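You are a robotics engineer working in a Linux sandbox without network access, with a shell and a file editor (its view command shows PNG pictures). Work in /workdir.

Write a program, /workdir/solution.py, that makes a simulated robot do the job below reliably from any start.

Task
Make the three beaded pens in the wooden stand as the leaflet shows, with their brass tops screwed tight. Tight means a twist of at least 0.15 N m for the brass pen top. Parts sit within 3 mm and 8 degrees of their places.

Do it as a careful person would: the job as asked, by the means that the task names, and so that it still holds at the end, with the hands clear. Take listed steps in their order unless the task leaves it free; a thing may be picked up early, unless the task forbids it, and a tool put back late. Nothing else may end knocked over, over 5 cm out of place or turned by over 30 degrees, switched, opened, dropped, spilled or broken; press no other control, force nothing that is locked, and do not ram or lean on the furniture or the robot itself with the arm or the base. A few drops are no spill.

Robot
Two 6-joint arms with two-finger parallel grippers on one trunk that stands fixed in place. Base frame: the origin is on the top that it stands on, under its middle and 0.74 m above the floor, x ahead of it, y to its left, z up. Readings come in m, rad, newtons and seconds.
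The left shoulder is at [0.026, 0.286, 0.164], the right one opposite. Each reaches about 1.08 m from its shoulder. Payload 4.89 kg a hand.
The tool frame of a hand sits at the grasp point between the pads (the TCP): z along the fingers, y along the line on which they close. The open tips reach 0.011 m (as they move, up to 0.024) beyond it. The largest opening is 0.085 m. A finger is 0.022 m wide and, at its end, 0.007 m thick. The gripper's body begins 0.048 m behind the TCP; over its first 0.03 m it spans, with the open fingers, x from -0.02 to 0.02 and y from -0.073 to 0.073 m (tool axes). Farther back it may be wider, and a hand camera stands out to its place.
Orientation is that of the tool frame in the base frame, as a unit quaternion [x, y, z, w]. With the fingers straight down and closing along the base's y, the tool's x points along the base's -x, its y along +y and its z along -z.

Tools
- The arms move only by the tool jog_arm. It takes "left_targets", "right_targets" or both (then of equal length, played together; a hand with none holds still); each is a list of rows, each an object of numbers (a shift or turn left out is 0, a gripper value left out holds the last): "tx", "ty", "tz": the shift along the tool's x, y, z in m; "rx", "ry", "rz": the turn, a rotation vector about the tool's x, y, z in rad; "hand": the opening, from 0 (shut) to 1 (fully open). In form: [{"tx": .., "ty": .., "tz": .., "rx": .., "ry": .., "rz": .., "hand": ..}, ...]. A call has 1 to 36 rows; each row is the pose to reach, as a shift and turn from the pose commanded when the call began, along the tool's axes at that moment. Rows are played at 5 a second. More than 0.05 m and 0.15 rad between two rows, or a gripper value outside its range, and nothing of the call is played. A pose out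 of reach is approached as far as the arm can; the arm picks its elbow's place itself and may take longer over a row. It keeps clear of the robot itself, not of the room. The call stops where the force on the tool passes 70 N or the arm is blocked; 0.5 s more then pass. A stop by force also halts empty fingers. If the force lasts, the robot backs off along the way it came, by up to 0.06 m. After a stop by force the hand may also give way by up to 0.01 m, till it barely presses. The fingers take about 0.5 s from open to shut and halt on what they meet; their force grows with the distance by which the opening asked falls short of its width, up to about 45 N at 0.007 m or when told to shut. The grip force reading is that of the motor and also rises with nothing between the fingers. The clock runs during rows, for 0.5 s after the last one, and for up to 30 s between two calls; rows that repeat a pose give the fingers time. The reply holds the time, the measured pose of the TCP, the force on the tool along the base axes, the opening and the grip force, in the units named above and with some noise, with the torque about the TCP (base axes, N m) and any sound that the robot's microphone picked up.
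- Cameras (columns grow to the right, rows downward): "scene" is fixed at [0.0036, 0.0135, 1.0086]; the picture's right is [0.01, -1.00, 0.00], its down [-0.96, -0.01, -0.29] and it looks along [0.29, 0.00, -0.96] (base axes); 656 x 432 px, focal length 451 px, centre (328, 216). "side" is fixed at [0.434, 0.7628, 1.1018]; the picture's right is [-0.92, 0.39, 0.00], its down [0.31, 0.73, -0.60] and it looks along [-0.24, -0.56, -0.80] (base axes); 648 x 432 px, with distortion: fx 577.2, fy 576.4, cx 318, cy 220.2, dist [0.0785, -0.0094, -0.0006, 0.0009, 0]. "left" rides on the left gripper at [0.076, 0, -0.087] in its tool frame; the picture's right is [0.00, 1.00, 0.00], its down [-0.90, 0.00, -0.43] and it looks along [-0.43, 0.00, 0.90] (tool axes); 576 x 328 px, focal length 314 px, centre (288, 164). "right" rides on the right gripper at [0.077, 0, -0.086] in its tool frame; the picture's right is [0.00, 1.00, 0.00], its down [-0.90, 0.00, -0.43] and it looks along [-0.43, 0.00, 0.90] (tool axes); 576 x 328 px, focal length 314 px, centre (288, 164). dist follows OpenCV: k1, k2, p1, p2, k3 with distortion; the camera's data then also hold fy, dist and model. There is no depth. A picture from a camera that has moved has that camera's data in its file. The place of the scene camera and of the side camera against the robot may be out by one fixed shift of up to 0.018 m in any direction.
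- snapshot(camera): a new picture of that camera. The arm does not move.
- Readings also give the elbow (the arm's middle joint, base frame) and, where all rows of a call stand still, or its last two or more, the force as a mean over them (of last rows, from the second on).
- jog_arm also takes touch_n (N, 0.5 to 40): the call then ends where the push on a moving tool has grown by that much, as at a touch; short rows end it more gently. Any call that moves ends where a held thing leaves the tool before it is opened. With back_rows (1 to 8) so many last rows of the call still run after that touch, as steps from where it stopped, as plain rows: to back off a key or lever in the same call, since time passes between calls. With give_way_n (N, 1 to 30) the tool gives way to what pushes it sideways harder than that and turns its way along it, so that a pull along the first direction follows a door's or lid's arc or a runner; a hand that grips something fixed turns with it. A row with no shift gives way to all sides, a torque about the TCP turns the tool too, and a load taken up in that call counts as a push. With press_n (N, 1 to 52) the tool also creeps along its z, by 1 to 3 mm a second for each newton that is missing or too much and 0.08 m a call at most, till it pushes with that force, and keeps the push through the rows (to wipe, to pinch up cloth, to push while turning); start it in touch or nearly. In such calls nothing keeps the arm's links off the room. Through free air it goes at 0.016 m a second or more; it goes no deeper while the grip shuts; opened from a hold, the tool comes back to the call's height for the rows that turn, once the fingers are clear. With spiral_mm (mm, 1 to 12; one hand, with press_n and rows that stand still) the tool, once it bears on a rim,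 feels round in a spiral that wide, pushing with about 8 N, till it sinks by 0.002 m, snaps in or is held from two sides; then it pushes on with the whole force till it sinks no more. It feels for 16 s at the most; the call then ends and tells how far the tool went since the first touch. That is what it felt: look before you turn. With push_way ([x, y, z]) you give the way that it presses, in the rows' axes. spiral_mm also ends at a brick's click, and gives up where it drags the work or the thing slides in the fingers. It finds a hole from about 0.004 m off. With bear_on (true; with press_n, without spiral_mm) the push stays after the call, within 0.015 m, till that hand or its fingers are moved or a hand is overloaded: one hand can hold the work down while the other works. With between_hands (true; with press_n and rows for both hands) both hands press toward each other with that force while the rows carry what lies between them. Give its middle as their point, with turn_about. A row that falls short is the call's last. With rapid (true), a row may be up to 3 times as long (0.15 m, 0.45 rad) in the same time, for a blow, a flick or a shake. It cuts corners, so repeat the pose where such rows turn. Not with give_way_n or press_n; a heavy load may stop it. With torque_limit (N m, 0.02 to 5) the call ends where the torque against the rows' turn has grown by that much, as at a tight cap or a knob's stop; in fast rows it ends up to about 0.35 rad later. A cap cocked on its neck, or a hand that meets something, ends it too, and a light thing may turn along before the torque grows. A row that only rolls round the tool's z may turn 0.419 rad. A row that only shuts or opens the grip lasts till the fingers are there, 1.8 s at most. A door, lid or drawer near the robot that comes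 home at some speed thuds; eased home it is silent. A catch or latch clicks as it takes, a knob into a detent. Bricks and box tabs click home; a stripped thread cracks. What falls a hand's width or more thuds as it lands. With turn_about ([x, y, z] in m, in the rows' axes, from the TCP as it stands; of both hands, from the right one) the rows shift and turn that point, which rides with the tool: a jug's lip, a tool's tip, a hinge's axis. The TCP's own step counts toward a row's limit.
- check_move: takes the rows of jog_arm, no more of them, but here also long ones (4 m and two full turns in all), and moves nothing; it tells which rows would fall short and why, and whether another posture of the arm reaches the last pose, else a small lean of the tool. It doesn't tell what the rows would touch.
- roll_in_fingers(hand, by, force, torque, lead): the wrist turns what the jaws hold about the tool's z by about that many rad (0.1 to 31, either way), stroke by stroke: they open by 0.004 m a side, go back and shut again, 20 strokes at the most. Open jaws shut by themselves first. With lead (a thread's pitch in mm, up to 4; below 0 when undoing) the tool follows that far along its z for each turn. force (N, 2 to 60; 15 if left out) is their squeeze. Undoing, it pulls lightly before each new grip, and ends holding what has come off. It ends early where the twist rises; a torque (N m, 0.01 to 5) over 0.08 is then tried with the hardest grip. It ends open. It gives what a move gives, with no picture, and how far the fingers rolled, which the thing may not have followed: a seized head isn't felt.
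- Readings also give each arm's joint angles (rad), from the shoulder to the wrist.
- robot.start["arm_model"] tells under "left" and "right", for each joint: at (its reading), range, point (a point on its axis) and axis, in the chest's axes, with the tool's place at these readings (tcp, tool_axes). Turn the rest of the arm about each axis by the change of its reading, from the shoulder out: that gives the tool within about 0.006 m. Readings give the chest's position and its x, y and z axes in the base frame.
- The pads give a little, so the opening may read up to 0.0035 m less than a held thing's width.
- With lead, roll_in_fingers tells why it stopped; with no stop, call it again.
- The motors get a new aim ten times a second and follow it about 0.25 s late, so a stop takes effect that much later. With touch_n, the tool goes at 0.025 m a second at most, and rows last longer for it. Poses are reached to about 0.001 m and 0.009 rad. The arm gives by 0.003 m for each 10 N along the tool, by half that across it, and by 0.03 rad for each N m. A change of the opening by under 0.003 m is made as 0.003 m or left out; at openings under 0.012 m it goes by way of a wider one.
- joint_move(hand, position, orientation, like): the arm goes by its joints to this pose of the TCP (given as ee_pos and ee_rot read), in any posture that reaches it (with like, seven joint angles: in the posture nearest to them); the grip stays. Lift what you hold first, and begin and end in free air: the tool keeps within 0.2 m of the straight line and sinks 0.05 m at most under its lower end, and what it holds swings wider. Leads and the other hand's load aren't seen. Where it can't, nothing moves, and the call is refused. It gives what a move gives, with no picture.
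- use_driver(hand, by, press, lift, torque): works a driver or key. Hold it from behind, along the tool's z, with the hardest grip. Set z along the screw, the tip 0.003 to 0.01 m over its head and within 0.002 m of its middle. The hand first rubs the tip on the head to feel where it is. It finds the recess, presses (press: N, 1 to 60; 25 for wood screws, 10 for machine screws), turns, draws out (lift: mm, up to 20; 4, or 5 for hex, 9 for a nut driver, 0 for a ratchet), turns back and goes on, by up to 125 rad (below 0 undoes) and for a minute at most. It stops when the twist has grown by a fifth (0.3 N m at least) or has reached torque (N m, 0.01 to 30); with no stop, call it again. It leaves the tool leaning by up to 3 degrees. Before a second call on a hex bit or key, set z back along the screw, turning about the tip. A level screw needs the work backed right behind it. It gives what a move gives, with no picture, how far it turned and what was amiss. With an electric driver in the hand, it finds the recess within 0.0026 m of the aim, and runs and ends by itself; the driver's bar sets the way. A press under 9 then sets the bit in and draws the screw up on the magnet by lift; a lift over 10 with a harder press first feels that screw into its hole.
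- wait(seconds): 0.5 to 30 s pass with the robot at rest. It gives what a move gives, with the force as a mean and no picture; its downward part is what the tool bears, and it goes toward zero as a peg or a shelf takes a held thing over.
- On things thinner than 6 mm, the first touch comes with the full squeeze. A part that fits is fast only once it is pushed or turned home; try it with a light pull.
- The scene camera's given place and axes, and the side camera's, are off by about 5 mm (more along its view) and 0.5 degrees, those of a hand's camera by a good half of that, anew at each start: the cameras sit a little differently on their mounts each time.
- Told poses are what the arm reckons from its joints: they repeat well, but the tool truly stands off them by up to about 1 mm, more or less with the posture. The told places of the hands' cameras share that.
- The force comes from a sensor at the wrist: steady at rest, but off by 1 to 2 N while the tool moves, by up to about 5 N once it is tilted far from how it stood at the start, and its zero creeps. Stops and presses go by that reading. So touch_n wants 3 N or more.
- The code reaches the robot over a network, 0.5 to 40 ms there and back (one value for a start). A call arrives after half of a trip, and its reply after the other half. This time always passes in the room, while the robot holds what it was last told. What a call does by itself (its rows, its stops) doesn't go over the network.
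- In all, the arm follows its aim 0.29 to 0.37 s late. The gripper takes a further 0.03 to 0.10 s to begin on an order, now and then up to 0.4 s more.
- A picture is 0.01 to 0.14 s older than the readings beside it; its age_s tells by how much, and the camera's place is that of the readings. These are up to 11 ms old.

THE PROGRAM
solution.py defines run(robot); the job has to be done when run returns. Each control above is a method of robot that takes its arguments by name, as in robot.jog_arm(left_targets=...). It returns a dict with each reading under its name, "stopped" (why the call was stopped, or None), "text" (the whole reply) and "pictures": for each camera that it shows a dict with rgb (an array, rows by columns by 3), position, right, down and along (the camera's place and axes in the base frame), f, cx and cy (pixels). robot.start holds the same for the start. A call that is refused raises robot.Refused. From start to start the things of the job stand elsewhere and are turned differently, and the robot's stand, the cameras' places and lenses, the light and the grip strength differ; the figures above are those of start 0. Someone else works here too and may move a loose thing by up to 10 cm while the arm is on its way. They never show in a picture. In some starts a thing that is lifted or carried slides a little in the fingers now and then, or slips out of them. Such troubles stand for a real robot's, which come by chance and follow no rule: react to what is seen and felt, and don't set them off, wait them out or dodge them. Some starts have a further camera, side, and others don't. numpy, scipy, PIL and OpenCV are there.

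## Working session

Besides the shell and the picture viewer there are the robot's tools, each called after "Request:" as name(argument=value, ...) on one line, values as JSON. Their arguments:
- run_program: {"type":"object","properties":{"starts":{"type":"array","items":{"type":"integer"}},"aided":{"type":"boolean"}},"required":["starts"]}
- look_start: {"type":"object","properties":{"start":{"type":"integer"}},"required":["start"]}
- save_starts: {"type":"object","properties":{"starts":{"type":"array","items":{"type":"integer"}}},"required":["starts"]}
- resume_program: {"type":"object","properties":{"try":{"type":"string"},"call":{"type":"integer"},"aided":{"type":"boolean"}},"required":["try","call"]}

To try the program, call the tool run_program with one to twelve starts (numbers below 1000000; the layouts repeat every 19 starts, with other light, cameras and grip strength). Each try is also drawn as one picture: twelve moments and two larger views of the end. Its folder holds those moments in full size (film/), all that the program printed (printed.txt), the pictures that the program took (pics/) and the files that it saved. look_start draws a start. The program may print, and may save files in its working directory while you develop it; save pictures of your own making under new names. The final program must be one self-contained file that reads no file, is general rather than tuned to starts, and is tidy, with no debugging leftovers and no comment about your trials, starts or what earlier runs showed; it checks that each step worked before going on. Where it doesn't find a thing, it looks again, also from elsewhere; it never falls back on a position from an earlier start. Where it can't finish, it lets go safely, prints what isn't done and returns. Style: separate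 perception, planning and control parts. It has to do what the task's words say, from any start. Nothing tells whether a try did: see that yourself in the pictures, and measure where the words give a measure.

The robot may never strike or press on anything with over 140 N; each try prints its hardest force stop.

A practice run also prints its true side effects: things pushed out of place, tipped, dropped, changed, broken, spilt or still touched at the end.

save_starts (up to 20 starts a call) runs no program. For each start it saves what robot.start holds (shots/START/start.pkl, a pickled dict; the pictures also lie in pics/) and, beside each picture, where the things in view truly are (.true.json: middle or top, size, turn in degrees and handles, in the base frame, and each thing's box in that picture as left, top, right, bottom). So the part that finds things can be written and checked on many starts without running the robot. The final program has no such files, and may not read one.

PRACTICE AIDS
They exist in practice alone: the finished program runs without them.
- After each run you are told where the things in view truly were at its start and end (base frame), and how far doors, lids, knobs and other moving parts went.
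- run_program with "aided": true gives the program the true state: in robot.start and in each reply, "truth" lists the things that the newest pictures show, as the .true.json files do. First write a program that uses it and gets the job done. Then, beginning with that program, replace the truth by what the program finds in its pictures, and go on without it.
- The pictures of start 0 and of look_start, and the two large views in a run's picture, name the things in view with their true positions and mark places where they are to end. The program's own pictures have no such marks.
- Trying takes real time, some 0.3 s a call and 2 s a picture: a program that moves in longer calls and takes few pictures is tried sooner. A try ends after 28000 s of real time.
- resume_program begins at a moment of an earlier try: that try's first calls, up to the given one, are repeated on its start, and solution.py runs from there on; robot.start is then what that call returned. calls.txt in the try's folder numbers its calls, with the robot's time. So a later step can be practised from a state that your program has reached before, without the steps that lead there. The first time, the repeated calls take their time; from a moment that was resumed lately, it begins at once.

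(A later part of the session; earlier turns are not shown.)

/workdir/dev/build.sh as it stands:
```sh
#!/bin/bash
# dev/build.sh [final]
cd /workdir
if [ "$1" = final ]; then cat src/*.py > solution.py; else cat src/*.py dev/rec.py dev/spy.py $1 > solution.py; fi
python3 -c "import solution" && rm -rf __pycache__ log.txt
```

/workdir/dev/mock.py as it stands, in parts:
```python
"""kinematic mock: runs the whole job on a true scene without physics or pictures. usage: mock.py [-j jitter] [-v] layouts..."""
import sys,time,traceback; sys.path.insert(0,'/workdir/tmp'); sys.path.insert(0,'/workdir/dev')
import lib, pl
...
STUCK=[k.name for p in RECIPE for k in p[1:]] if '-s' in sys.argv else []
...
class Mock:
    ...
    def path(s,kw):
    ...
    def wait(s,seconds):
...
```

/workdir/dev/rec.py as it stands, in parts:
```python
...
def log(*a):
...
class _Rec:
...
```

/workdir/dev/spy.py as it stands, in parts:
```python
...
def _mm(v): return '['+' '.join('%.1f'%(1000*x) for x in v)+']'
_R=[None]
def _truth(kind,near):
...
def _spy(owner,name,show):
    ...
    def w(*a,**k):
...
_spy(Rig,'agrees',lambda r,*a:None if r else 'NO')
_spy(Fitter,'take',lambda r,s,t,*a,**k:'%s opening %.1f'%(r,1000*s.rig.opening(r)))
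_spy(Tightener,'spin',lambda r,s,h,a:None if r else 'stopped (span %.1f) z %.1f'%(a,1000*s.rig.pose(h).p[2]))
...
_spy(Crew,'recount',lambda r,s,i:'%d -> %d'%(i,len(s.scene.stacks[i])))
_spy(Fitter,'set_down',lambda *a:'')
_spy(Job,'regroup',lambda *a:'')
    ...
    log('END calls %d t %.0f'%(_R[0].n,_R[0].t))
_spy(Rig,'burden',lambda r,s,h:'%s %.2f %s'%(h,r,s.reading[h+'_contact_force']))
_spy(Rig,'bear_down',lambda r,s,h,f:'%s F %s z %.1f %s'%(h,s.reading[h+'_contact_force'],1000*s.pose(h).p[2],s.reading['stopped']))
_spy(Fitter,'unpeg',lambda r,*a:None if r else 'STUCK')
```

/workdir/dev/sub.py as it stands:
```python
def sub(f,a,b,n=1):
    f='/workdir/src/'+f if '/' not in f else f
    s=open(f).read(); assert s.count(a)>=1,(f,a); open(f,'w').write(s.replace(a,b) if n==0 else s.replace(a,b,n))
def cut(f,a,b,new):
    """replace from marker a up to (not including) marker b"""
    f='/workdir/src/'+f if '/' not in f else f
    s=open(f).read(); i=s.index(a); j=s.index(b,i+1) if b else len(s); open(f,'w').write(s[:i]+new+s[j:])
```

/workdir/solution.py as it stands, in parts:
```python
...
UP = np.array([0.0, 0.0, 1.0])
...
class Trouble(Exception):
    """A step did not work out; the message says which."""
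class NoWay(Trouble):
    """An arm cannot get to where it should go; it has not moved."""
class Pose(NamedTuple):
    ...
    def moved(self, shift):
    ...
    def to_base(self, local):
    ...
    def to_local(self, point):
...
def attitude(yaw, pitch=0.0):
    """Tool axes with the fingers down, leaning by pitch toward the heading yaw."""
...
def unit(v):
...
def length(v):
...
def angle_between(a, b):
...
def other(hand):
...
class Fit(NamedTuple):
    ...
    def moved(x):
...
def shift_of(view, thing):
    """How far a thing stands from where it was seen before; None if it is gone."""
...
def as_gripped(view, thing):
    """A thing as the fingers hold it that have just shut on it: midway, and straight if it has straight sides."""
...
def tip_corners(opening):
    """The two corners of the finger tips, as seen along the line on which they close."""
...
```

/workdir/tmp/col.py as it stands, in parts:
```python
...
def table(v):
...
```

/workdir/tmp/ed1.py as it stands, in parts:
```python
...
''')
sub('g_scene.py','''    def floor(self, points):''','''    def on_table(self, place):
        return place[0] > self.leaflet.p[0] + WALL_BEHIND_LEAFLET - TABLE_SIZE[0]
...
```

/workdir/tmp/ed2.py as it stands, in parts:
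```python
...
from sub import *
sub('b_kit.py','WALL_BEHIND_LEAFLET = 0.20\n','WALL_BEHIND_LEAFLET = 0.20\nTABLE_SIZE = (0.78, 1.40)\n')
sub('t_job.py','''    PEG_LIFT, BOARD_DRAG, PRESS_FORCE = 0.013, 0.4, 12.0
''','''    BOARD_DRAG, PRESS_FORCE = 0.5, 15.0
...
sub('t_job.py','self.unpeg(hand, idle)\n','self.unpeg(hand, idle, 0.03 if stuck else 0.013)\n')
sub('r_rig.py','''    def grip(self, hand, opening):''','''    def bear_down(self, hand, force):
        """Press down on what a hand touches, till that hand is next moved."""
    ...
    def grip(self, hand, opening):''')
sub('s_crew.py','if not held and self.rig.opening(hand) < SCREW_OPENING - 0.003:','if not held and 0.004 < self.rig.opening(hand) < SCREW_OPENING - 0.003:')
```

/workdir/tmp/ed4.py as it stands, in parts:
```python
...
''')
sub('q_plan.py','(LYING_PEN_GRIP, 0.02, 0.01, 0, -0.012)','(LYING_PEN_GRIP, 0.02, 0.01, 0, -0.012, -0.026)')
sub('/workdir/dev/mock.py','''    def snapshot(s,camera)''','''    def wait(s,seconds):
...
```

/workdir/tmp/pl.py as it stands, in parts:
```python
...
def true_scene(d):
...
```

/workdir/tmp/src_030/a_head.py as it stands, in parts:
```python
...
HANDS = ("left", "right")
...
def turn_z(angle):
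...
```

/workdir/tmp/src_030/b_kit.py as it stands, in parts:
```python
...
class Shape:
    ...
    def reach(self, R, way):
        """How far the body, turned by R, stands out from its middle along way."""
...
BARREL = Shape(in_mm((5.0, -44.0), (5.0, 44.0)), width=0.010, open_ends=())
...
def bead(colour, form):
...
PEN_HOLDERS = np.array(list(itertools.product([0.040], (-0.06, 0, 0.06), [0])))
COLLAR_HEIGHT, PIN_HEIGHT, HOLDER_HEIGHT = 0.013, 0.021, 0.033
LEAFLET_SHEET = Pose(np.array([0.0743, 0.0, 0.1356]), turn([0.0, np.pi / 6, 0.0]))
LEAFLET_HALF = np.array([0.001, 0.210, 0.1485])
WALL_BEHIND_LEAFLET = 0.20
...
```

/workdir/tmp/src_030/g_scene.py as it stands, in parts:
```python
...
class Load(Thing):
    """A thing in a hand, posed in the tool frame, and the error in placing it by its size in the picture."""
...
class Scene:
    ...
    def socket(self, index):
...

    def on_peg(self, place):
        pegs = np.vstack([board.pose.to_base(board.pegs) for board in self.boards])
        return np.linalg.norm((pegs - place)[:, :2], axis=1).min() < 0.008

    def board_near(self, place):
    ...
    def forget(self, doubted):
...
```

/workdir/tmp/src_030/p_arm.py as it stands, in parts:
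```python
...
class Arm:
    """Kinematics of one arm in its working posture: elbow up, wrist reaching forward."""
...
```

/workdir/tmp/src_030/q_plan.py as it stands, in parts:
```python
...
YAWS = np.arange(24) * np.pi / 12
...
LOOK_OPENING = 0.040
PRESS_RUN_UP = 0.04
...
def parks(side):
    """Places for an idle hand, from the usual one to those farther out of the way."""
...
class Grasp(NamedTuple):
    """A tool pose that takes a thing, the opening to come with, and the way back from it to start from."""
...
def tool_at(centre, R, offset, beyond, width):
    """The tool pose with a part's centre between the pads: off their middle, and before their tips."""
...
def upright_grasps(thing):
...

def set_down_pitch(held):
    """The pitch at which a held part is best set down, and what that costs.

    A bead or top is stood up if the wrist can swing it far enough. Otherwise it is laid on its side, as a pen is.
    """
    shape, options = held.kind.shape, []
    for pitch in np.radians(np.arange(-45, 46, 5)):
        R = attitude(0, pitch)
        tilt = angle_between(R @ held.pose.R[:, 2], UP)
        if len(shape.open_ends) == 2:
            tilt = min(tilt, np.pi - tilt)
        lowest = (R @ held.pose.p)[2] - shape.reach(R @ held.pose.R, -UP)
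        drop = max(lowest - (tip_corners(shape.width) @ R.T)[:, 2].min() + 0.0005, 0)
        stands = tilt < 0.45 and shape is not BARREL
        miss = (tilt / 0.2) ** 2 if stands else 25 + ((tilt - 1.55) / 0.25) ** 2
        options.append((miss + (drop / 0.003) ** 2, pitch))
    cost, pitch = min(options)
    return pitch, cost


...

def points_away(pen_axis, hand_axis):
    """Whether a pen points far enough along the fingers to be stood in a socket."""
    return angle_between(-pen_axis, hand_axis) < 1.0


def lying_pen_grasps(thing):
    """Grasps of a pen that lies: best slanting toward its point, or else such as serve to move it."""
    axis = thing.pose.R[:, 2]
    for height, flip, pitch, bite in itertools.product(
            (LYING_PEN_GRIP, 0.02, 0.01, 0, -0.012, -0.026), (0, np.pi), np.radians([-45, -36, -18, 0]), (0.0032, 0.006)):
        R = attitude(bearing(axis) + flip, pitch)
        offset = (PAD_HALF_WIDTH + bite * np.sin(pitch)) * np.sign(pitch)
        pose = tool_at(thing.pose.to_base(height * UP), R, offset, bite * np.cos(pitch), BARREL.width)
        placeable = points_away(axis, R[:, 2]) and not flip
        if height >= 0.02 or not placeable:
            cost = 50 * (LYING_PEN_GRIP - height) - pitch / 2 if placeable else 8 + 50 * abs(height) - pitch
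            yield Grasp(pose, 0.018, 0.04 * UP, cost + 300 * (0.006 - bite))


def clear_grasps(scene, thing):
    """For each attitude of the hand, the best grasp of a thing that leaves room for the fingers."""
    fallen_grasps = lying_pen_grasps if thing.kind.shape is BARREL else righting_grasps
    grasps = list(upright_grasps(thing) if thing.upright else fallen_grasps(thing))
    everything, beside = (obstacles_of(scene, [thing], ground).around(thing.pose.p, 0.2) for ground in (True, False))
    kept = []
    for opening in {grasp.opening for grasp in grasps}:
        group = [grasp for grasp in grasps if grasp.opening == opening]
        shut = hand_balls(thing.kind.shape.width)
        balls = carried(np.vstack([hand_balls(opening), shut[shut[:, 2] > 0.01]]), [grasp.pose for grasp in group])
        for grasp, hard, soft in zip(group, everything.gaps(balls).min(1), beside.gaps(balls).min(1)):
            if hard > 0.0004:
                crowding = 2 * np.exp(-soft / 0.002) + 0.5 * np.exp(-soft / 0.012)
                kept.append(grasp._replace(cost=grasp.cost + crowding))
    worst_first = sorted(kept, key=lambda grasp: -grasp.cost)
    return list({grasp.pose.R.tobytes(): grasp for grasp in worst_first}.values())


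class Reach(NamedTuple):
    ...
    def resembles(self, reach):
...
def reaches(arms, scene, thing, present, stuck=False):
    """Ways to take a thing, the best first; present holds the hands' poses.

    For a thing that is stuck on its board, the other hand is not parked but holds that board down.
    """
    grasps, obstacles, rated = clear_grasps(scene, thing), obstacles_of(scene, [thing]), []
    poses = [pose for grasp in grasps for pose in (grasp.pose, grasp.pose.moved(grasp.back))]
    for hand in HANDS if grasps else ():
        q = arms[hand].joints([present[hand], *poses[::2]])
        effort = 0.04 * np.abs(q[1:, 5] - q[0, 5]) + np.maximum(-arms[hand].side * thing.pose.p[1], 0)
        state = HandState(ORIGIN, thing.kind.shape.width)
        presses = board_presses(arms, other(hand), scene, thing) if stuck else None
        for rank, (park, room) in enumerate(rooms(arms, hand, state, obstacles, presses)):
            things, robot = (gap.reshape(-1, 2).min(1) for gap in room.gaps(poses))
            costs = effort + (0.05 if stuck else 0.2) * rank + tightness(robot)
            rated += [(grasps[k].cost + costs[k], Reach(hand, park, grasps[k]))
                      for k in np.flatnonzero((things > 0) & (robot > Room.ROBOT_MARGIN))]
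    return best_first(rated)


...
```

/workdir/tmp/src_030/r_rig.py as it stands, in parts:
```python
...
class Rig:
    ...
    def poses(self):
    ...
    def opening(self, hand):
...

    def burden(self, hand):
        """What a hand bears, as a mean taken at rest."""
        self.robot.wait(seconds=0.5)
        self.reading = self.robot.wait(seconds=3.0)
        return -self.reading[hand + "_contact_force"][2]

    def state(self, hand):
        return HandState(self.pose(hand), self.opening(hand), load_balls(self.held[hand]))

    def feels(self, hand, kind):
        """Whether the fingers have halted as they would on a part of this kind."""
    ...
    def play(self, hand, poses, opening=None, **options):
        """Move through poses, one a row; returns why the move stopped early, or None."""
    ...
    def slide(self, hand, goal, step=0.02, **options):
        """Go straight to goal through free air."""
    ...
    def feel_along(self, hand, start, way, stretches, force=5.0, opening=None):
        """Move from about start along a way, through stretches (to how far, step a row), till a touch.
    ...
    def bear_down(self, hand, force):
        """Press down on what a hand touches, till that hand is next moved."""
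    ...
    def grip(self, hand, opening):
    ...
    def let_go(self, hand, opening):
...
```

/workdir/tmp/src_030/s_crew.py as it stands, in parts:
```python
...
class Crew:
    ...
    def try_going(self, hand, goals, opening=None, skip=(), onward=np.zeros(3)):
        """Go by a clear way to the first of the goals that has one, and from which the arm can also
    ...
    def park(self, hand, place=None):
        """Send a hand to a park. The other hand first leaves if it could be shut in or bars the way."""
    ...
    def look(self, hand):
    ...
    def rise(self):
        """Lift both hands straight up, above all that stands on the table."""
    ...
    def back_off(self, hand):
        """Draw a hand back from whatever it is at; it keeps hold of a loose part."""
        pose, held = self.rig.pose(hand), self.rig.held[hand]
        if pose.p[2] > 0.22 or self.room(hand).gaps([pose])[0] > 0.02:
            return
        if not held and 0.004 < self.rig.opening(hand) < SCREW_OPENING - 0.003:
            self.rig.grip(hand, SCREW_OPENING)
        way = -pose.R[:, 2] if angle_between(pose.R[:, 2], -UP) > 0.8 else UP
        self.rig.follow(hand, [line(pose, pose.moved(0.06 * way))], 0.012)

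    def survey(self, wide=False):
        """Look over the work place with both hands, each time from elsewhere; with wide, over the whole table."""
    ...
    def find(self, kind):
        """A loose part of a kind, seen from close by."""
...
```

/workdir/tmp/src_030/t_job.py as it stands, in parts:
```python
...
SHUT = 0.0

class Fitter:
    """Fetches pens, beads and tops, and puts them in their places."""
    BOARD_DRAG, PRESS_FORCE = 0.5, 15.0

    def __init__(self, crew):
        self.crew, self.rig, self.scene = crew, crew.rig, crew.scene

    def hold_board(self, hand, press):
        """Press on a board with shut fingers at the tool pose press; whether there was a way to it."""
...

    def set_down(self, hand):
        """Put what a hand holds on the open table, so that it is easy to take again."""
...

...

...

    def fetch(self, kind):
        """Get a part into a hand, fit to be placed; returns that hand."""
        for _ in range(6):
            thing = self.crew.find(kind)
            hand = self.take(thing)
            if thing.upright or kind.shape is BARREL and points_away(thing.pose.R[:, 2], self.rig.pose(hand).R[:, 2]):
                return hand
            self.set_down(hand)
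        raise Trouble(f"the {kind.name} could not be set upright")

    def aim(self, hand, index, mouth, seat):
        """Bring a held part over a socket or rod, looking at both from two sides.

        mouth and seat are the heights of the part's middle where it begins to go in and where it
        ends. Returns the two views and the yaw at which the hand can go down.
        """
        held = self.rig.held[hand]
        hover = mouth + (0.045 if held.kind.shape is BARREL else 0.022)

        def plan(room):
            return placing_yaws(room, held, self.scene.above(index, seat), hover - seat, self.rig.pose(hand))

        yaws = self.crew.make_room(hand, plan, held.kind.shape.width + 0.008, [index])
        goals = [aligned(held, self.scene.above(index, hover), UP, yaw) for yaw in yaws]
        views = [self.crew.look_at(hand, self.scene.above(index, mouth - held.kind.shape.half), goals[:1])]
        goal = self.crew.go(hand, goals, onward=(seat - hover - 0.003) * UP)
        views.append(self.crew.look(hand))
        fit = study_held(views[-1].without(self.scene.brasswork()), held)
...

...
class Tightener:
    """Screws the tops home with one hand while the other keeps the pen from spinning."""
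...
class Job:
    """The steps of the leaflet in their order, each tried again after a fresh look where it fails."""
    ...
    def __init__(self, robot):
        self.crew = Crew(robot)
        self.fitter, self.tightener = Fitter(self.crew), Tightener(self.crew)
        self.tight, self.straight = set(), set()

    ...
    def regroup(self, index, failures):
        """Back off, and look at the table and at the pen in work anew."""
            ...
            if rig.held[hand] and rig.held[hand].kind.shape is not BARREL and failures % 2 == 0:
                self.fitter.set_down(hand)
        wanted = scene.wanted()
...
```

```bash
cd /workdir; cat > tmp/ed.py <<'EOF'
import sys; sys.path.insert(0,'/workdir/dev')
from sub import *
sub('g_scene.py','''    def on_peg(self, place):
        pegs = np.vstack([board.pose.to_base(board.pegs) for board in self.boards])
        return np.linalg.norm((pegs - place)[:, :2], axis=1).min() < 0.008
''','''    def off_peg(self, place):
        """How far a place is from the axis of the nearest peg."""
        pegs = np.vstack([board.pose.to_base(board.pegs) for board in self.boards])
        return np.linalg.norm((pegs - place)[:, :2], axis=1).min()

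    def on_peg(self, place):
        return self.off_peg(place) < 0.008

    def seems_stuck(self, thing):
        """Whether a part sits up on a peg, but not as it would with the pin loose in its hole."""
        shape, place = thing.kind.shape, thing.pose.p
        if shape is BARREL or not self.on_peg(place) or place[2] < COLLAR_HEIGHT + shape.half - 0.002:
            return False
        return self.off_peg(thing.pose.to_base(-shape.half * UP)) > PEG_PLAY or not thing.upright
''')
sub('b_kit.py','''COLLAR_HEIGHT, PIN_HEIGHT, HOLDER_HEIGHT = 0.013, 0.021, 0.033
''','''COLLAR_HEIGHT, PIN_HEIGHT, HOLDER_HEIGHT = 0.013, 0.021, 0.033
PEG_PLAY = 0.0018
''')
sub('q_plan.py','''def set_down_pitch(held):''','''def deep_grasps(thing):
    """Grasps of a part on a peg that bear a hard pull: the finger tips reach nearly down to the board."""
    shape = thing.kind.shape
    for yaw, pitch, offset, height in itertools.product(
            YAWS, (0, 0.25, -0.25), (0, 0.003, -0.003), (0.0098, 0.012, 0.014)):
        R = attitude(yaw, pitch)
        pose = tool_at(thing.pose.p, R, offset, 0.0, shape.width)
        depth = (pose.to_base(tip_corners(shape.width))[:, 2].min() - height) / np.cos(pitch)
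        cost = 8 * abs(pitch) + 200 * abs(offset) + 600 * height
        yield Grasp(pose.moved(depth * R[:, 2]), 2 * shape.radius + 0.011, 0.04 * UP, cost)


def set_down_pitch(held):''')
sub('q_plan.py','''def clear_grasps(scene, thing):''','''def clear_grasps(scene, thing, stuck):''')
sub('q_plan.py','''    grasps = list(upright_grasps(thing) if thing.upright else fallen_grasps(thing))
''','''    grasps = list((deep_grasps if stuck else upright_grasps if thing.upright else fallen_grasps)(thing))
''')
sub('q_plan.py','clear_grasps(scene, thing), obstacles_of','clear_grasps(scene, thing, stuck), obstacles_of')
cut('r_rig.py','    def burden(self, hand):','    def state(self','''    def resting_force(self, hand):
        """The force on a hand, as a mean taken at rest."""
        self.reading = self.robot.wait(seconds=1.0)
        return np.array(self.reading[hand + "_contact_force"])

''')
cut('t_job.py','class Fitter:','    def set_down(self, hand):','''class Picker:
    """Takes up pens, beads and tops, and sets down those that it cannot hold fit to be placed."""
    BOARD_DRAG, PRESS_FORCE = 0.7, 35.0
    PULL, PULLS = 0.013, 8

    def __init__(self, crew):
        self.crew, self.rig, self.scene = crew, crew.rig, crew.scene

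    def hold_board(self, hand, press):
        """Press on a board with shut fingers at the tool pose press; whether there was a way to it."""
        self.crew.park(other(hand))
        above = self.crew.try_going(hand, [press.moved(PRESS_RUN_UP * UP)], onward=-(PRESS_RUN_UP + 0.005) * UP)
        if above is None:
            return False
        self.rig.grip(hand, SHUT)
        stretches = [(PRESS_RUN_UP - 0.004, 0.005), (PRESS_RUN_UP + 0.008, 0.001)]
        if abs(self.rig.feel_along(hand, above, -UP, stretches) - PRESS_RUN_UP) > 0.004:
            raise Trouble("the board was not felt where it should be")
        self.rig.bear_down(hand, self.PRESS_FORCE)
        return True

    def approach(self, thing, stuck):
        """Bring a hand over a thing, ready to take it; returns the hand and its grasp.

        If the thing is stuck on its board, the other hand holds that down.
        """
        ways = reaches(self.rig.arms, self.scene, thing, self.rig.poses(), stuck)
        for _ in range(24):
            if not ways:
                break
            hand, place, grasp = way = ways[0]
            if not stuck:
                self.crew.park(other(hand), place)
            above = grasp.pose.moved(grasp.back)
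            if ((not stuck or self.hold_board(other(hand), place))
                    and self.crew.try_going(hand, [above], LOOK_OPENING, [thing], -1.04 * grasp.back)):
                return hand, grasp
            self.crew.back_off(other(hand))
            ways = [reach for reach in ways if not reach.resembles(way)]
        raise NoWay(f"no hand can take the {thing.kind.name}")

    def surround(self, hand, grasp, thing, shift):
        """From above a thing, bring the open fingers round it; it has shifted since the grasp was planned."""
        thing.pose = thing.pose.moved(shift)
        start, far = grasp.pose.moved(shift + 0.85 * grasp.back), 0.85 * length(grasp.back)
        self.rig.play(hand, [start, start], grasp.opening)
        if self.rig.feel_along(hand, start, -unit(grasp.back), [(far - 0.018, 0.005), (far, 0.003)]) < far - 0.002:
            raise Trouble(f"the fingers met something on their way to the {thing.kind.name}")

    def close_on(self, hand, thing):
        self.rig.grip(hand, SHUT)
        if not self.rig.feels(hand, thing.kind):
            raise Trouble(f"the fingers missed the {thing.kind.name}")

    def take(self, thing):
        """Pick up a thing that has been inspected; returns the hand that holds it, or None if it is stuck."""
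        hand, grasp = self.approach(thing, stuck=False)
        shift = shift_of(self.crew.look(hand), thing)
        if shift is None:
            raise Trouble(f"the {thing.kind.name} is no longer where it was")
        self.surround(hand, grasp, thing, shift)
        low, pegged = self.rig.pose(hand), self.scene.on_peg(thing.pose.p)
        idle = self.rig.resting_force(hand) if pegged else None
        self.close_on(hand, thing)
        self.rig.held[hand] = as_gripped(self.crew.look(hand), thing)
        if pegged:
            self.rig.slide(hand, low.moved(0.009 * UP), 0.003)
            if (idle - self.rig.resting_force(hand))[2] > self.BOARD_DRAG:
                self.rig.slide(hand, low.moved(0.002 * UP), 0.003)
                self.rig.let_go(hand, grasp.opening)
        self.rig.slide(hand, low.moved(grasp.back), 0.012)
        if not self.rig.held[hand]:
            return None
        self.scene.forget(lambda loose: loose is thing)
        return hand

    def pull_off(self, hand, grasp, thing):
        """Work the part between the fingers off its pin, gripping it anew when they slide; whether it came."""
        low, idle = self.rig.pose(hand), self.rig.resting_force(hand)
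        high = low.moved(self.PULL * UP)
        for _ in range(self.PULLS):
            self.close_on(hand, thing)
            self.rig.play(hand, [high] * 3)
            if length(self.rig.resting_force(hand) - idle) < 1.5 and self.rig.feels(hand, thing.kind):
                return True
            self.rig.grip(hand, grasp.opening)
            self.rig.play(hand, [high] * 2)
            if self.rig.feel_along(hand, high, -UP, [(self.PULL, 0.003)]) < self.PULL - 0.005:
                break
        return False

    def free(self, thing):
        """Get a stuck part off its peg, and set it down on the table."""
        hand, grasp = self.approach(thing, stuck=True)
        self.surround(hand, grasp, thing, np.zeros(3))
        low = self.rig.pose(hand)
        if self.pull_off(hand, grasp, thing):
            self.rig.held[hand] = Load(thing.kind, Pose(low.to_local(thing.pose.p) * [1, 0, 1], low.R.T))
        self.rig.slide(hand, low.moved(grasp.back), 0.005)
        self.crew.back_off(other(hand))
        if not self.rig.held[hand]:
            raise Trouble(f"the {thing.kind.name} does not come off its peg")
        self.scene.forget(lambda loose: loose is thing)
        self.set_down(hand)

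''')
cut('t_job.py','    def fetch(self, kind):','    def aim(self','''    def fetch(self, kind):
        """Get a part into a hand, fit to be placed; returns that hand."""
        stuck = False
        for _ in range(6):
            thing = self.crew.find(kind)
            if stuck or self.scene.seems_stuck(thing):
                with contextlib.suppress(NoWay):
                    stuck = False
                    self.free(thing)
                    continue
            hand = self.take(thing)
            if hand is None:
                stuck = True
            elif thing.upright or kind.shape is BARREL and points_away(thing.pose, self.rig.pose(hand).R):
                return hand
            else:
                self.set_down(hand)
        raise Trouble(f"the {kind.name} could not be taken up fit to be placed")


class Fitter:
    """Puts pens into the stand, and beads and tops onto their rods."""

    def __init__(self, crew, picker):
        self.crew, self.rig, self.scene, self.picker = crew, crew.rig, crew.scene, picker

''')
sub('t_job.py','''            self.set_down(hand)
            hand = None
        hand = hand or self.fetch(kind)''','''            self.picker.set_down(hand)
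            hand = None
        hand = hand or self.picker.fetch(kind)''')
sub('t_job.py','''        self.fitter, self.tightener = Fitter(self.crew), Tightener(self.crew)
''','''        self.picker = Picker(self.crew)
        self.fitter, self.tightener = Fitter(self.crew, self.picker), Tightener(self.crew)
''')
sub('t_job.py','self.fitter.set_down(hand)','self.picker.set_down(hand)',0)
sub('q_plan.py','''def points_away(pen_axis, hand_axis):
    """Whether a pen points far enough along the fingers to be stood in a socket."""
    return angle_between(-pen_axis, hand_axis) < 1.0''','''def points_away(pen_pose, tool_axes):
    """Whether a pen points far enough along the fingers to be stood in a socket."""
    return angle_between(-pen_pose.R[:, 2], tool_axes[:, 2]) < 1.0''')
sub('q_plan.py','points_away(axis, R[:, 2])','points_away(thing.pose, R)')
sub('s_crew.py','''        way = -pose.R[:, 2] if angle_between(pose.R[:, 2], -UP) > 0.8 else UP
''','''        way = -pose.R[:, 2] if angle_between(pose.R[:, 2], -UP) > 0.8 and pose.p[2] > 0.05 else UP
''')
sub('/workdir/dev/spy.py',"_spy(Fitter,'take'","_spy(Picker,'take'")
sub('/workdir/dev/spy.py',"'%s opening %.1f'%(r,1000*s.rig.opening(r))","r and '%s opening %.1f'%(r,1000*s.rig.opening(r)) or 'STUCK'")
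sub('/workdir/dev/spy.py',"_spy(Fitter,'set_down'","_spy(Picker,'set_down'")
sub('/workdir/dev/spy.py',"""_spy(Rig,'burden',lambda r,s,h:'%s %.2f %s'%(h,r,s.reading[h+'_contact_force']))""","""_spy(Rig,'resting_force',lambda r,s,h:'%s %s z %.1f op %.1f'%(h,r,1000*s.pose(h).p[2],1000*s.opening(h)))""")
sub('/workdir/dev/spy.py',"""_spy(Fitter,'unpeg',lambda r,*a:None if r else 'STUCK')""","""_spy(Picker,'pull_off',lambda r,*a:'CAME' if r else 'STILL STUCK')
_spy(Scene,'seems_stuck',lambda r,s,t:'%s %s mouth off %.1f z %.1f tilt %.0f'%(r,t.kind.name,1000*s.off_peg(t.pose.to_base(-t.kind.shape.half*UP)),1000*t.pose.p[2],np.degrees(t.tilt)) if t.kind.shape is not BARREL and s.on_peg(t.pose.p) else None)""")
EOF
python3 tmp/ed.py; dev/build.sh; cat dev/mock.py | cut -c1-220; python3 - <<'EOF'
import sys; sys.path.insert(0,'/workdir')
import solution as S, numpy as np
for p in (np.radians(48),np.radians(55),np.radians(62)):
    print(S.tool_at(np.array([0,0,.064]),S.attitude(0,p),0,.0105,.01).p)
print(S.tip_corners(0.)@S.attitude(0,-.9).T)
EOF
```

```text
"""kinematic mock: runs the whole job on a true scene without physics or pictures. usage: mock.py [-j jitter] [-v] layouts..."""
import sys,time,traceback; sys.path.insert(0,'/workdir/tmp'); sys.path.insert(0,'/workdir/dev')
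import lib, pl
from lib import *
G=vars(lib)
STUCK=[k.name for p in RECIPE for k in p[1:]] if '-s' in sys.argv else []
VERB='-v' in sys.argv; FALL='-f' in sys.argv
class FV:
    def __init__(s,shot,lens,depth=0): s.hand=shot.hand; s.shot=shot; s.camera=shot.hand.carry(Pose(CAMERA_PLACE,np.eye(3)))
    def hide(s,b): pass
    def without(s,b): return s
class Mock:
    class Refused(Exception): pass
    def __init__(s,d,world):
        s.w=world; s.start=d['start']; s.arms={h:Arm(h,s.start) for h in HANDS}; s.r=dict(s.start); s.calls=s.rows=s.no=s.pics=0; s.notes=[]; s.inhand={h:None for h in HANDS}
    def pose(s,h): return Pose(np.array(s.r[h+'_ee_pos'],float),Rotation.from_quat(s.r[h+'_ee_rot']).as_matrix())
    def path(s,kw):
        h='left' if 'left_targets' in kw else 'right'; rows=kw[h+'_targets']; p=s.pose(h)
        return h,rows,[p.carry(Pose(np.array([r.get(k,0.) for k in('tx','ty','tz')]),turn([r.get(k,0.) for k in('rx','ry','rz')]))) for r in rows]
    def room(s,h,ob=Obstacles()): return Room(s.arms,h,HandState(ORIGIN,s.r[h+'_opening']),HandState(s.pose(other(h)),s.r[other(h)+'_opening']),ob)
    def check_move(s,**kw):
        h,rows,P=s.path(kw); s.calls+=1; g=s.room(h).gaps(P)[1]; bad=(g<min(0.013,g[0]-.001)).any(); s.no+=bad
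        return {'text':'fall short' if bad else 'ok'}
    def wait(s,seconds):
        s.calls+=1; s.r=dict(s.r,stopped=None)
        for h in HANDS:
            t=s.inhand[h]; s.r[h+'_contact_force']=[0,0,-1.0*bool(t and t.kind.name in STUCK and s.r[other(h)+'_opening']>.002)]
        return s.r
    def snapshot(s,camera): s.calls+=1; s.pics+=1; return {'pictures':{camera:None}}
    def jog_arm(s,**kw):
        h,rows,P=s.path(kw); s.calls+=1; s.rows+=len(rows)+2.5
        assert len(rows)<=36
        for a,b in zip([s.pose(h)]+P,P):
            t=turn_between(a.R,b.R); roll=length(t[:2])<1e-3 and length(a.p-b.p)<.002
            if length(a.p-b.p)>.05 or length(t)>(.419 if roll else .15): s.notes.append('STEP')
        g=s.room(h).gaps(P)[1].min()
        if g<.008: s.notes.append('robot%.0f@%d'%(g*1000,s.calls))
        s.r=dict(s.r); s.r[h+'_ee_pos']=P[-1].p; s.r[h+'_ee_rot']=Rotation.from_matrix(P[-1].R).as_quat()
        q=s.arms[h].joints(P[-1:])[0]; s.r[h+'_joint angles']=list(q)
        for r in rows:
            if 'hand' in r:
                o=r['hand']*MAX_OPENING
                if o==0 and P[-1].p[2]<.09 and abs(P[-1].R[2,2])<.9 and not any(length(t.pose.p-P[-1].to_base([0,0,.018]))<.02 or t.kind.shape is BARREL for t in s.w.loose) and len(s.w.loose)>0: pass
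                elif o==0:
                    c=P[-1].to_base([0,0,.018]); dist=lambda t:min(length(t.pose.to_base(UP*z*(t.kind.shape is BARREL))-c) for z in (-.01,.01,.03)); near=[t for t in s.w.loose if dist(t)<.03]
                    if near:
                        t=min(near,key=dist); s.w.loose.remove(t); o=t.kind.shape.width; s.inhand[h]=Thing(t.kind,P[-1].inverse().carry(t.pose))
                    else: o=.016 if c[2]>.12 else .01
                elif s.inhand[h]:
                    t=s.inhand[h]; s.inhand[h]=None; T=Thing(t.kind,P[-1].carry(t.pose))
                    if T.pose.p[2]<.035:
                        M[0].notes.append('sd%.0f'%np.degrees(T.tilt))
                        if T.kind.name in STUCK: M[0].notes.pop()
                        if T.tilt<.6 or (T.tilt>2.6 and T.kind is not BRASS_TOP): T.pose=Pose(T.pose.p,np.eye(3))
                        s.w.loose.append(T)
                s.r[h+'_opening']=o
        s.r['stopped']=None
        if VERB: print('  ',s.calls,h,len(rows),(P[-1].p*1000).round(),'yaw %.0f'%np.degrees(bearing(-P[-1].R[:,0])),'%.0f'%(1000*s.r[h+'_opening']))
        return s.r
M=[None]
def take_in(sc,views):
    w=M[0].w; sc.leaflet,sc.stand,sc.boards=w.leaflet,w.stand,w.boards
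    sc.loose=[Thing(t.kind,t.pose if t.kind.shape is BARREL else Pose(t.pose.p,np.eye(3))) for t in w.loose if t.kind in sc.wanted()]
def study(views,kind,place):
    t=min((t for t in M[0].w.loose if t.kind==kind),key=lambda t:length(t.pose.p-place)); return Fit(t.pose,50,50)
G.update(View=FV,calibrate=lambda s:None,study_loose=lambda v,t:study(v,t.kind,t.pose.p),fit_held_part=lambda v,h,s:Fit(h.pose,50,50),mouth_seen=lambda *a:True,shift_of=lambda *a:np.zeros(3),
  study_held=lambda v,h:Fit(h.pose,50,50),study_rod=lambda v,so,st:Pose(np.array([*so[:2],SEATED_PEN_HEIGHT]),np.eye(3)),last_in_place=lambda *a:True,
  study_top=lambda v,so,st:Pose(np.array([*so[:2],.149]),np.eye(3)),barrel_aside=lambda *a:np.zeros(3))
Scene.take_in=take_in; Scene.mask=Scene.confirm_stand=Scene.refine_around=lambda *a:None; Scene.spot=lambda *a:[]
def screw(s,hand,start,span):
    s.rig.jog(hand,[{"rz":float(m)} for m in np.linspace(0,span,int(span/.36)+2)]); M[0].notes.append('s%.1f'%span); return .2
Tightener.screw=screw
_fa=Rig.feel_along
def fa(s,hand,start,way,st,*a):
    if s.opening(hand)==0: st=[(PRESS_RUN_UP,.005)]; M[0].notes.append('P')
    return _fa(s,hand,start,way,st,*a)
Rig.feel_along=fa
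_T=Trouble.__init__
def tinit(s,m): _T(s,m); M[0].notes.append('['+m+'@%d]'%M[0].calls)
Trouble.__init__=tinit
_det=Room.detours
def det(s,a,b):
    M[0].notes.append('D')
    for x in _det(s,a,b): M[0].notes[-1]+='+'; yield x
Room.detours=det
def jitter(w,rng,arms):
    """move some loose beads/tops (and the stand) by up to 10 cm"""
    def far(): 
        a=rng.uniform(0,7); return heading(a)*rng.uniform(.04,.1)
    def ok(p,r,skip):
        ob=obstacles_of(w,skip,False); ob.rods+=TRUNK.rods+[(a.base*[1,1,0],a.base,.09) for a in arms.values()]
        ob.boxes+=[(b.pose,BOARD_HALF) for b in w.boards]+[(w.leaflet.moved([.1,0,0]),np.array([.1,.22,.1]))]
        return ob.gaps(np.array([[*p,r]]))[0]>.008 and p[0]>.1
    for t in list(w.loose):
        if t.kind.shape is BARREL and FALL and rng.random()<.7:
            for _ in range(200):
                p=np.array([rng.uniform(.2,.45),rng.uniform(-.3,.3),.005]); a=heading(rng.uniform(0,7))
                if all(ok(p+a*z,.002,[t]) for z in np.linspace(-.044,.09,12)): t.pose=Pose(p,leaning(a)); break
            continue
        if t.kind.shape is BARREL or rng.random()>.5: continue
        for _ in range(20):
            p=(t.pose.p+far())*[1,1,0]+UP*t.kind.shape.half
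            if ok(p,.012,[t]): t.pose=Pose(p,turn_z(rng.uniform(0,7))@turn([rng.choice([0,*t.kind.shape.lies_at]) if FALL and t.kind.shape in (TOP,ROUND) else 0,0,0])); t.pose=t.pose.at_height(t.kind.shape.reach(t.pose.R
if __name__=='__main__':
    args=[a for a in sys.argv[1:] if a[0]!='-']
    for a in args:
        k,_,seed=a.partition(':'); k=int(k); d=pl.D[k]; d['k']=k; w=pl.true_scene(d)
        M[0]=m=Mock(d,w); t0=time.time()
        if seed: jitter(w,np.random.default_rng(int(seed)*100+k),m.arms)
        try: run(m)
        except Exception: traceback.print_exc()
        print(a,'calls',m.calls,'pics',m.pics,'t %.0f'%(m.rows/5),'no',m.no,'cpu %.0f'%(time.time()-t0),' '.join(m.notes)[:700],flush=True)
[-0.0104013   0.          0.07336537]
[-0.01146512  0.          0.07202796]
[-0.01235802  0.          0.07057088]
[[-0.01213583  0.         -0.02367307]
 [-0.02581125  0.         -0.00643988]]
```

```bash
cd /workdir; python3 - <<'EOF'
import sys; sys.path.insert(0,'/workdir/dev')
from sub import *
sub('t_job.py','''            self.rig.play(hand, [high] * 2)
''','')
EOF
cat > dev/e19.py <<'EOF'

_V=['F']
def _pull(self,hand,grasp,thing):
    low,idle=self.rig.pose(hand),self.rig.resting_force(hand); high=low.moved(self.PULL*UP); rig=self.rig
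    def note(tag):
        r=rig.reading; self.crew.look(hand); tr=_truth(thing.kind,thing.pose.p)
        log(' ',tag,'dz %.1f'%(1000*(rig.pose(hand).p-low.p)[2]),'F',r[hand+'_contact_force'],'op %.1f'%(1000*rig.opening(hand)),tr and 'z %.0f tilt %s it %s'%(1000*tr['centre'][2],tr.get('tilt'),_mm(rig.pose(hand).to_local(tr['centre']))))
    log('VARIANT',_V[0],thing.kind.name,'pitch %.2f'%angle_between(low.R[:,2],-UP))
    for k in range(self.PULLS):
        self.close_on(hand,thing); note('grip')
        if _V[0]=='F': poses=[high]*3
        if _V[0]=='S': poses=[low.moved(s*self.PULL*UP) for s in np.linspace(0,1,13)[1:]]+[high]
        if _V[0]=='T': poses=[Pose(low.p+s*self.PULL*UP,turn_z(a)@low.R) for s,a in zip(np.linspace(0,1,13)[1:],.14*np.array([1,2,1,0,-1,-2,-1,0,1,2,1,0]))]+[high]
        st=rig.play(hand,poses)
        if st: log('  STOP',st[:100])
        ok=length(rig.resting_force(hand)-idle)<1.5 and rig.feels(hand,thing.kind); note('pull%d'%k)
        if ok: log('CAME'); return True
        rig.grip(hand,grasp.opening)
        if rig.feel_along(hand,high,-UP,[(self.PULL,.003)])<self.PULL-.005: break
    log('STILL STUCK'); return False
Picker.pull_off=_pull
def run(robot):
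    _R[0]=r=_Rec(robot)
    try:
        job=Job(r); c=job.crew; c.rise(); c.survey()
        x=robot.start['pictures']['scene']['position'][0]
        plan={.167:'F',.2047:'S',.0667:'T',.0418:'F',.1828:'S',.086:'T'}
        _V[0]=plan[min(plan,key=lambda k:abs(k-x))]
        kind=bead('red','round') if c.scene.stand.p[1]>-.06 else bead('blue','round')
        for n in range(3):
            try:
                if n: job.regroup(0,1)
                h=job.picker.fetch(kind); log('FETCHED',h); break
            except Trouble as e: log('GAVE UP',e)
    except Exception: log(_tb.format_exc()); print(_tb.format_exc()[-300:])
    log('END calls %d t %.0f'%(r.n,r.t))
EOF
dev/build.sh dev/e19.py; cat > tmp/dg.py <<'EOF'
import sys; sys.path.insert(0,'/workdir/tmp'); sys.path.insert(0,'/workdir/dev')
import lib, pl
from lib import *
for k in (6,11):
    d=pl.D[k]; d['k']=k; w=pl.true_scene(d); arms={h:Arm(h,d['start']) for h in HANDS}
    for t in w.loose:
        if t.kind.shape is not BARREL and w.on_peg(t.pose.p):
            ws=reaches(arms,w,t,{h:parks(arms[h].side)[0] for h in HANDS},True) if t.pose.p[2]>.02 else []
            print(k,t.kind.name,w.seems_stuck(t),len(ws),[(x.hand,round(x.grasp.cost,1),round(1000*x.grasp.pose.to_base(tip_corners(.018))[:,2].min(),1)) for x in ws[:4]])
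EOF
OMP_NUM_THREADS=1 python3 tmp/dg.py
```

```text
6 red round bead True 121 [('left', np.float64(8.4), np.float64(9.8)), ('left', np.float64(8.6), np.float64(9.8)), ('left', np.float64(8.6), np.float64(9.8)), ('left', np.float64(8.7), np.float64(9.8))]
6 white disc bead False 0 []
6 orange disc bead False 0 []
6 yellow disc bead False 0 []
11 white disc bead False 0 []
11 blue round bead True 218 [('left', np.float64(6.5), np.float64(9.8)), ('left', np.float64(6.5), np.float64(9.8)), ('left', np.float64(6.5), np.float64(9.8)), ('left', np.float64(6.5), np.float64(9.8))]
11 orange disc bead False 0 []
11 yellow disc bead False 0 []
11 brass top True 34 [('left', np.float64(8.9), np.float64(9.8)), ('left', np.float64(8.9), np.float64(9.8)), ('left', np.float64(7.2), np.float64(9.8)), ('left', np.float64(9.0), np.float64(9.8))]
```

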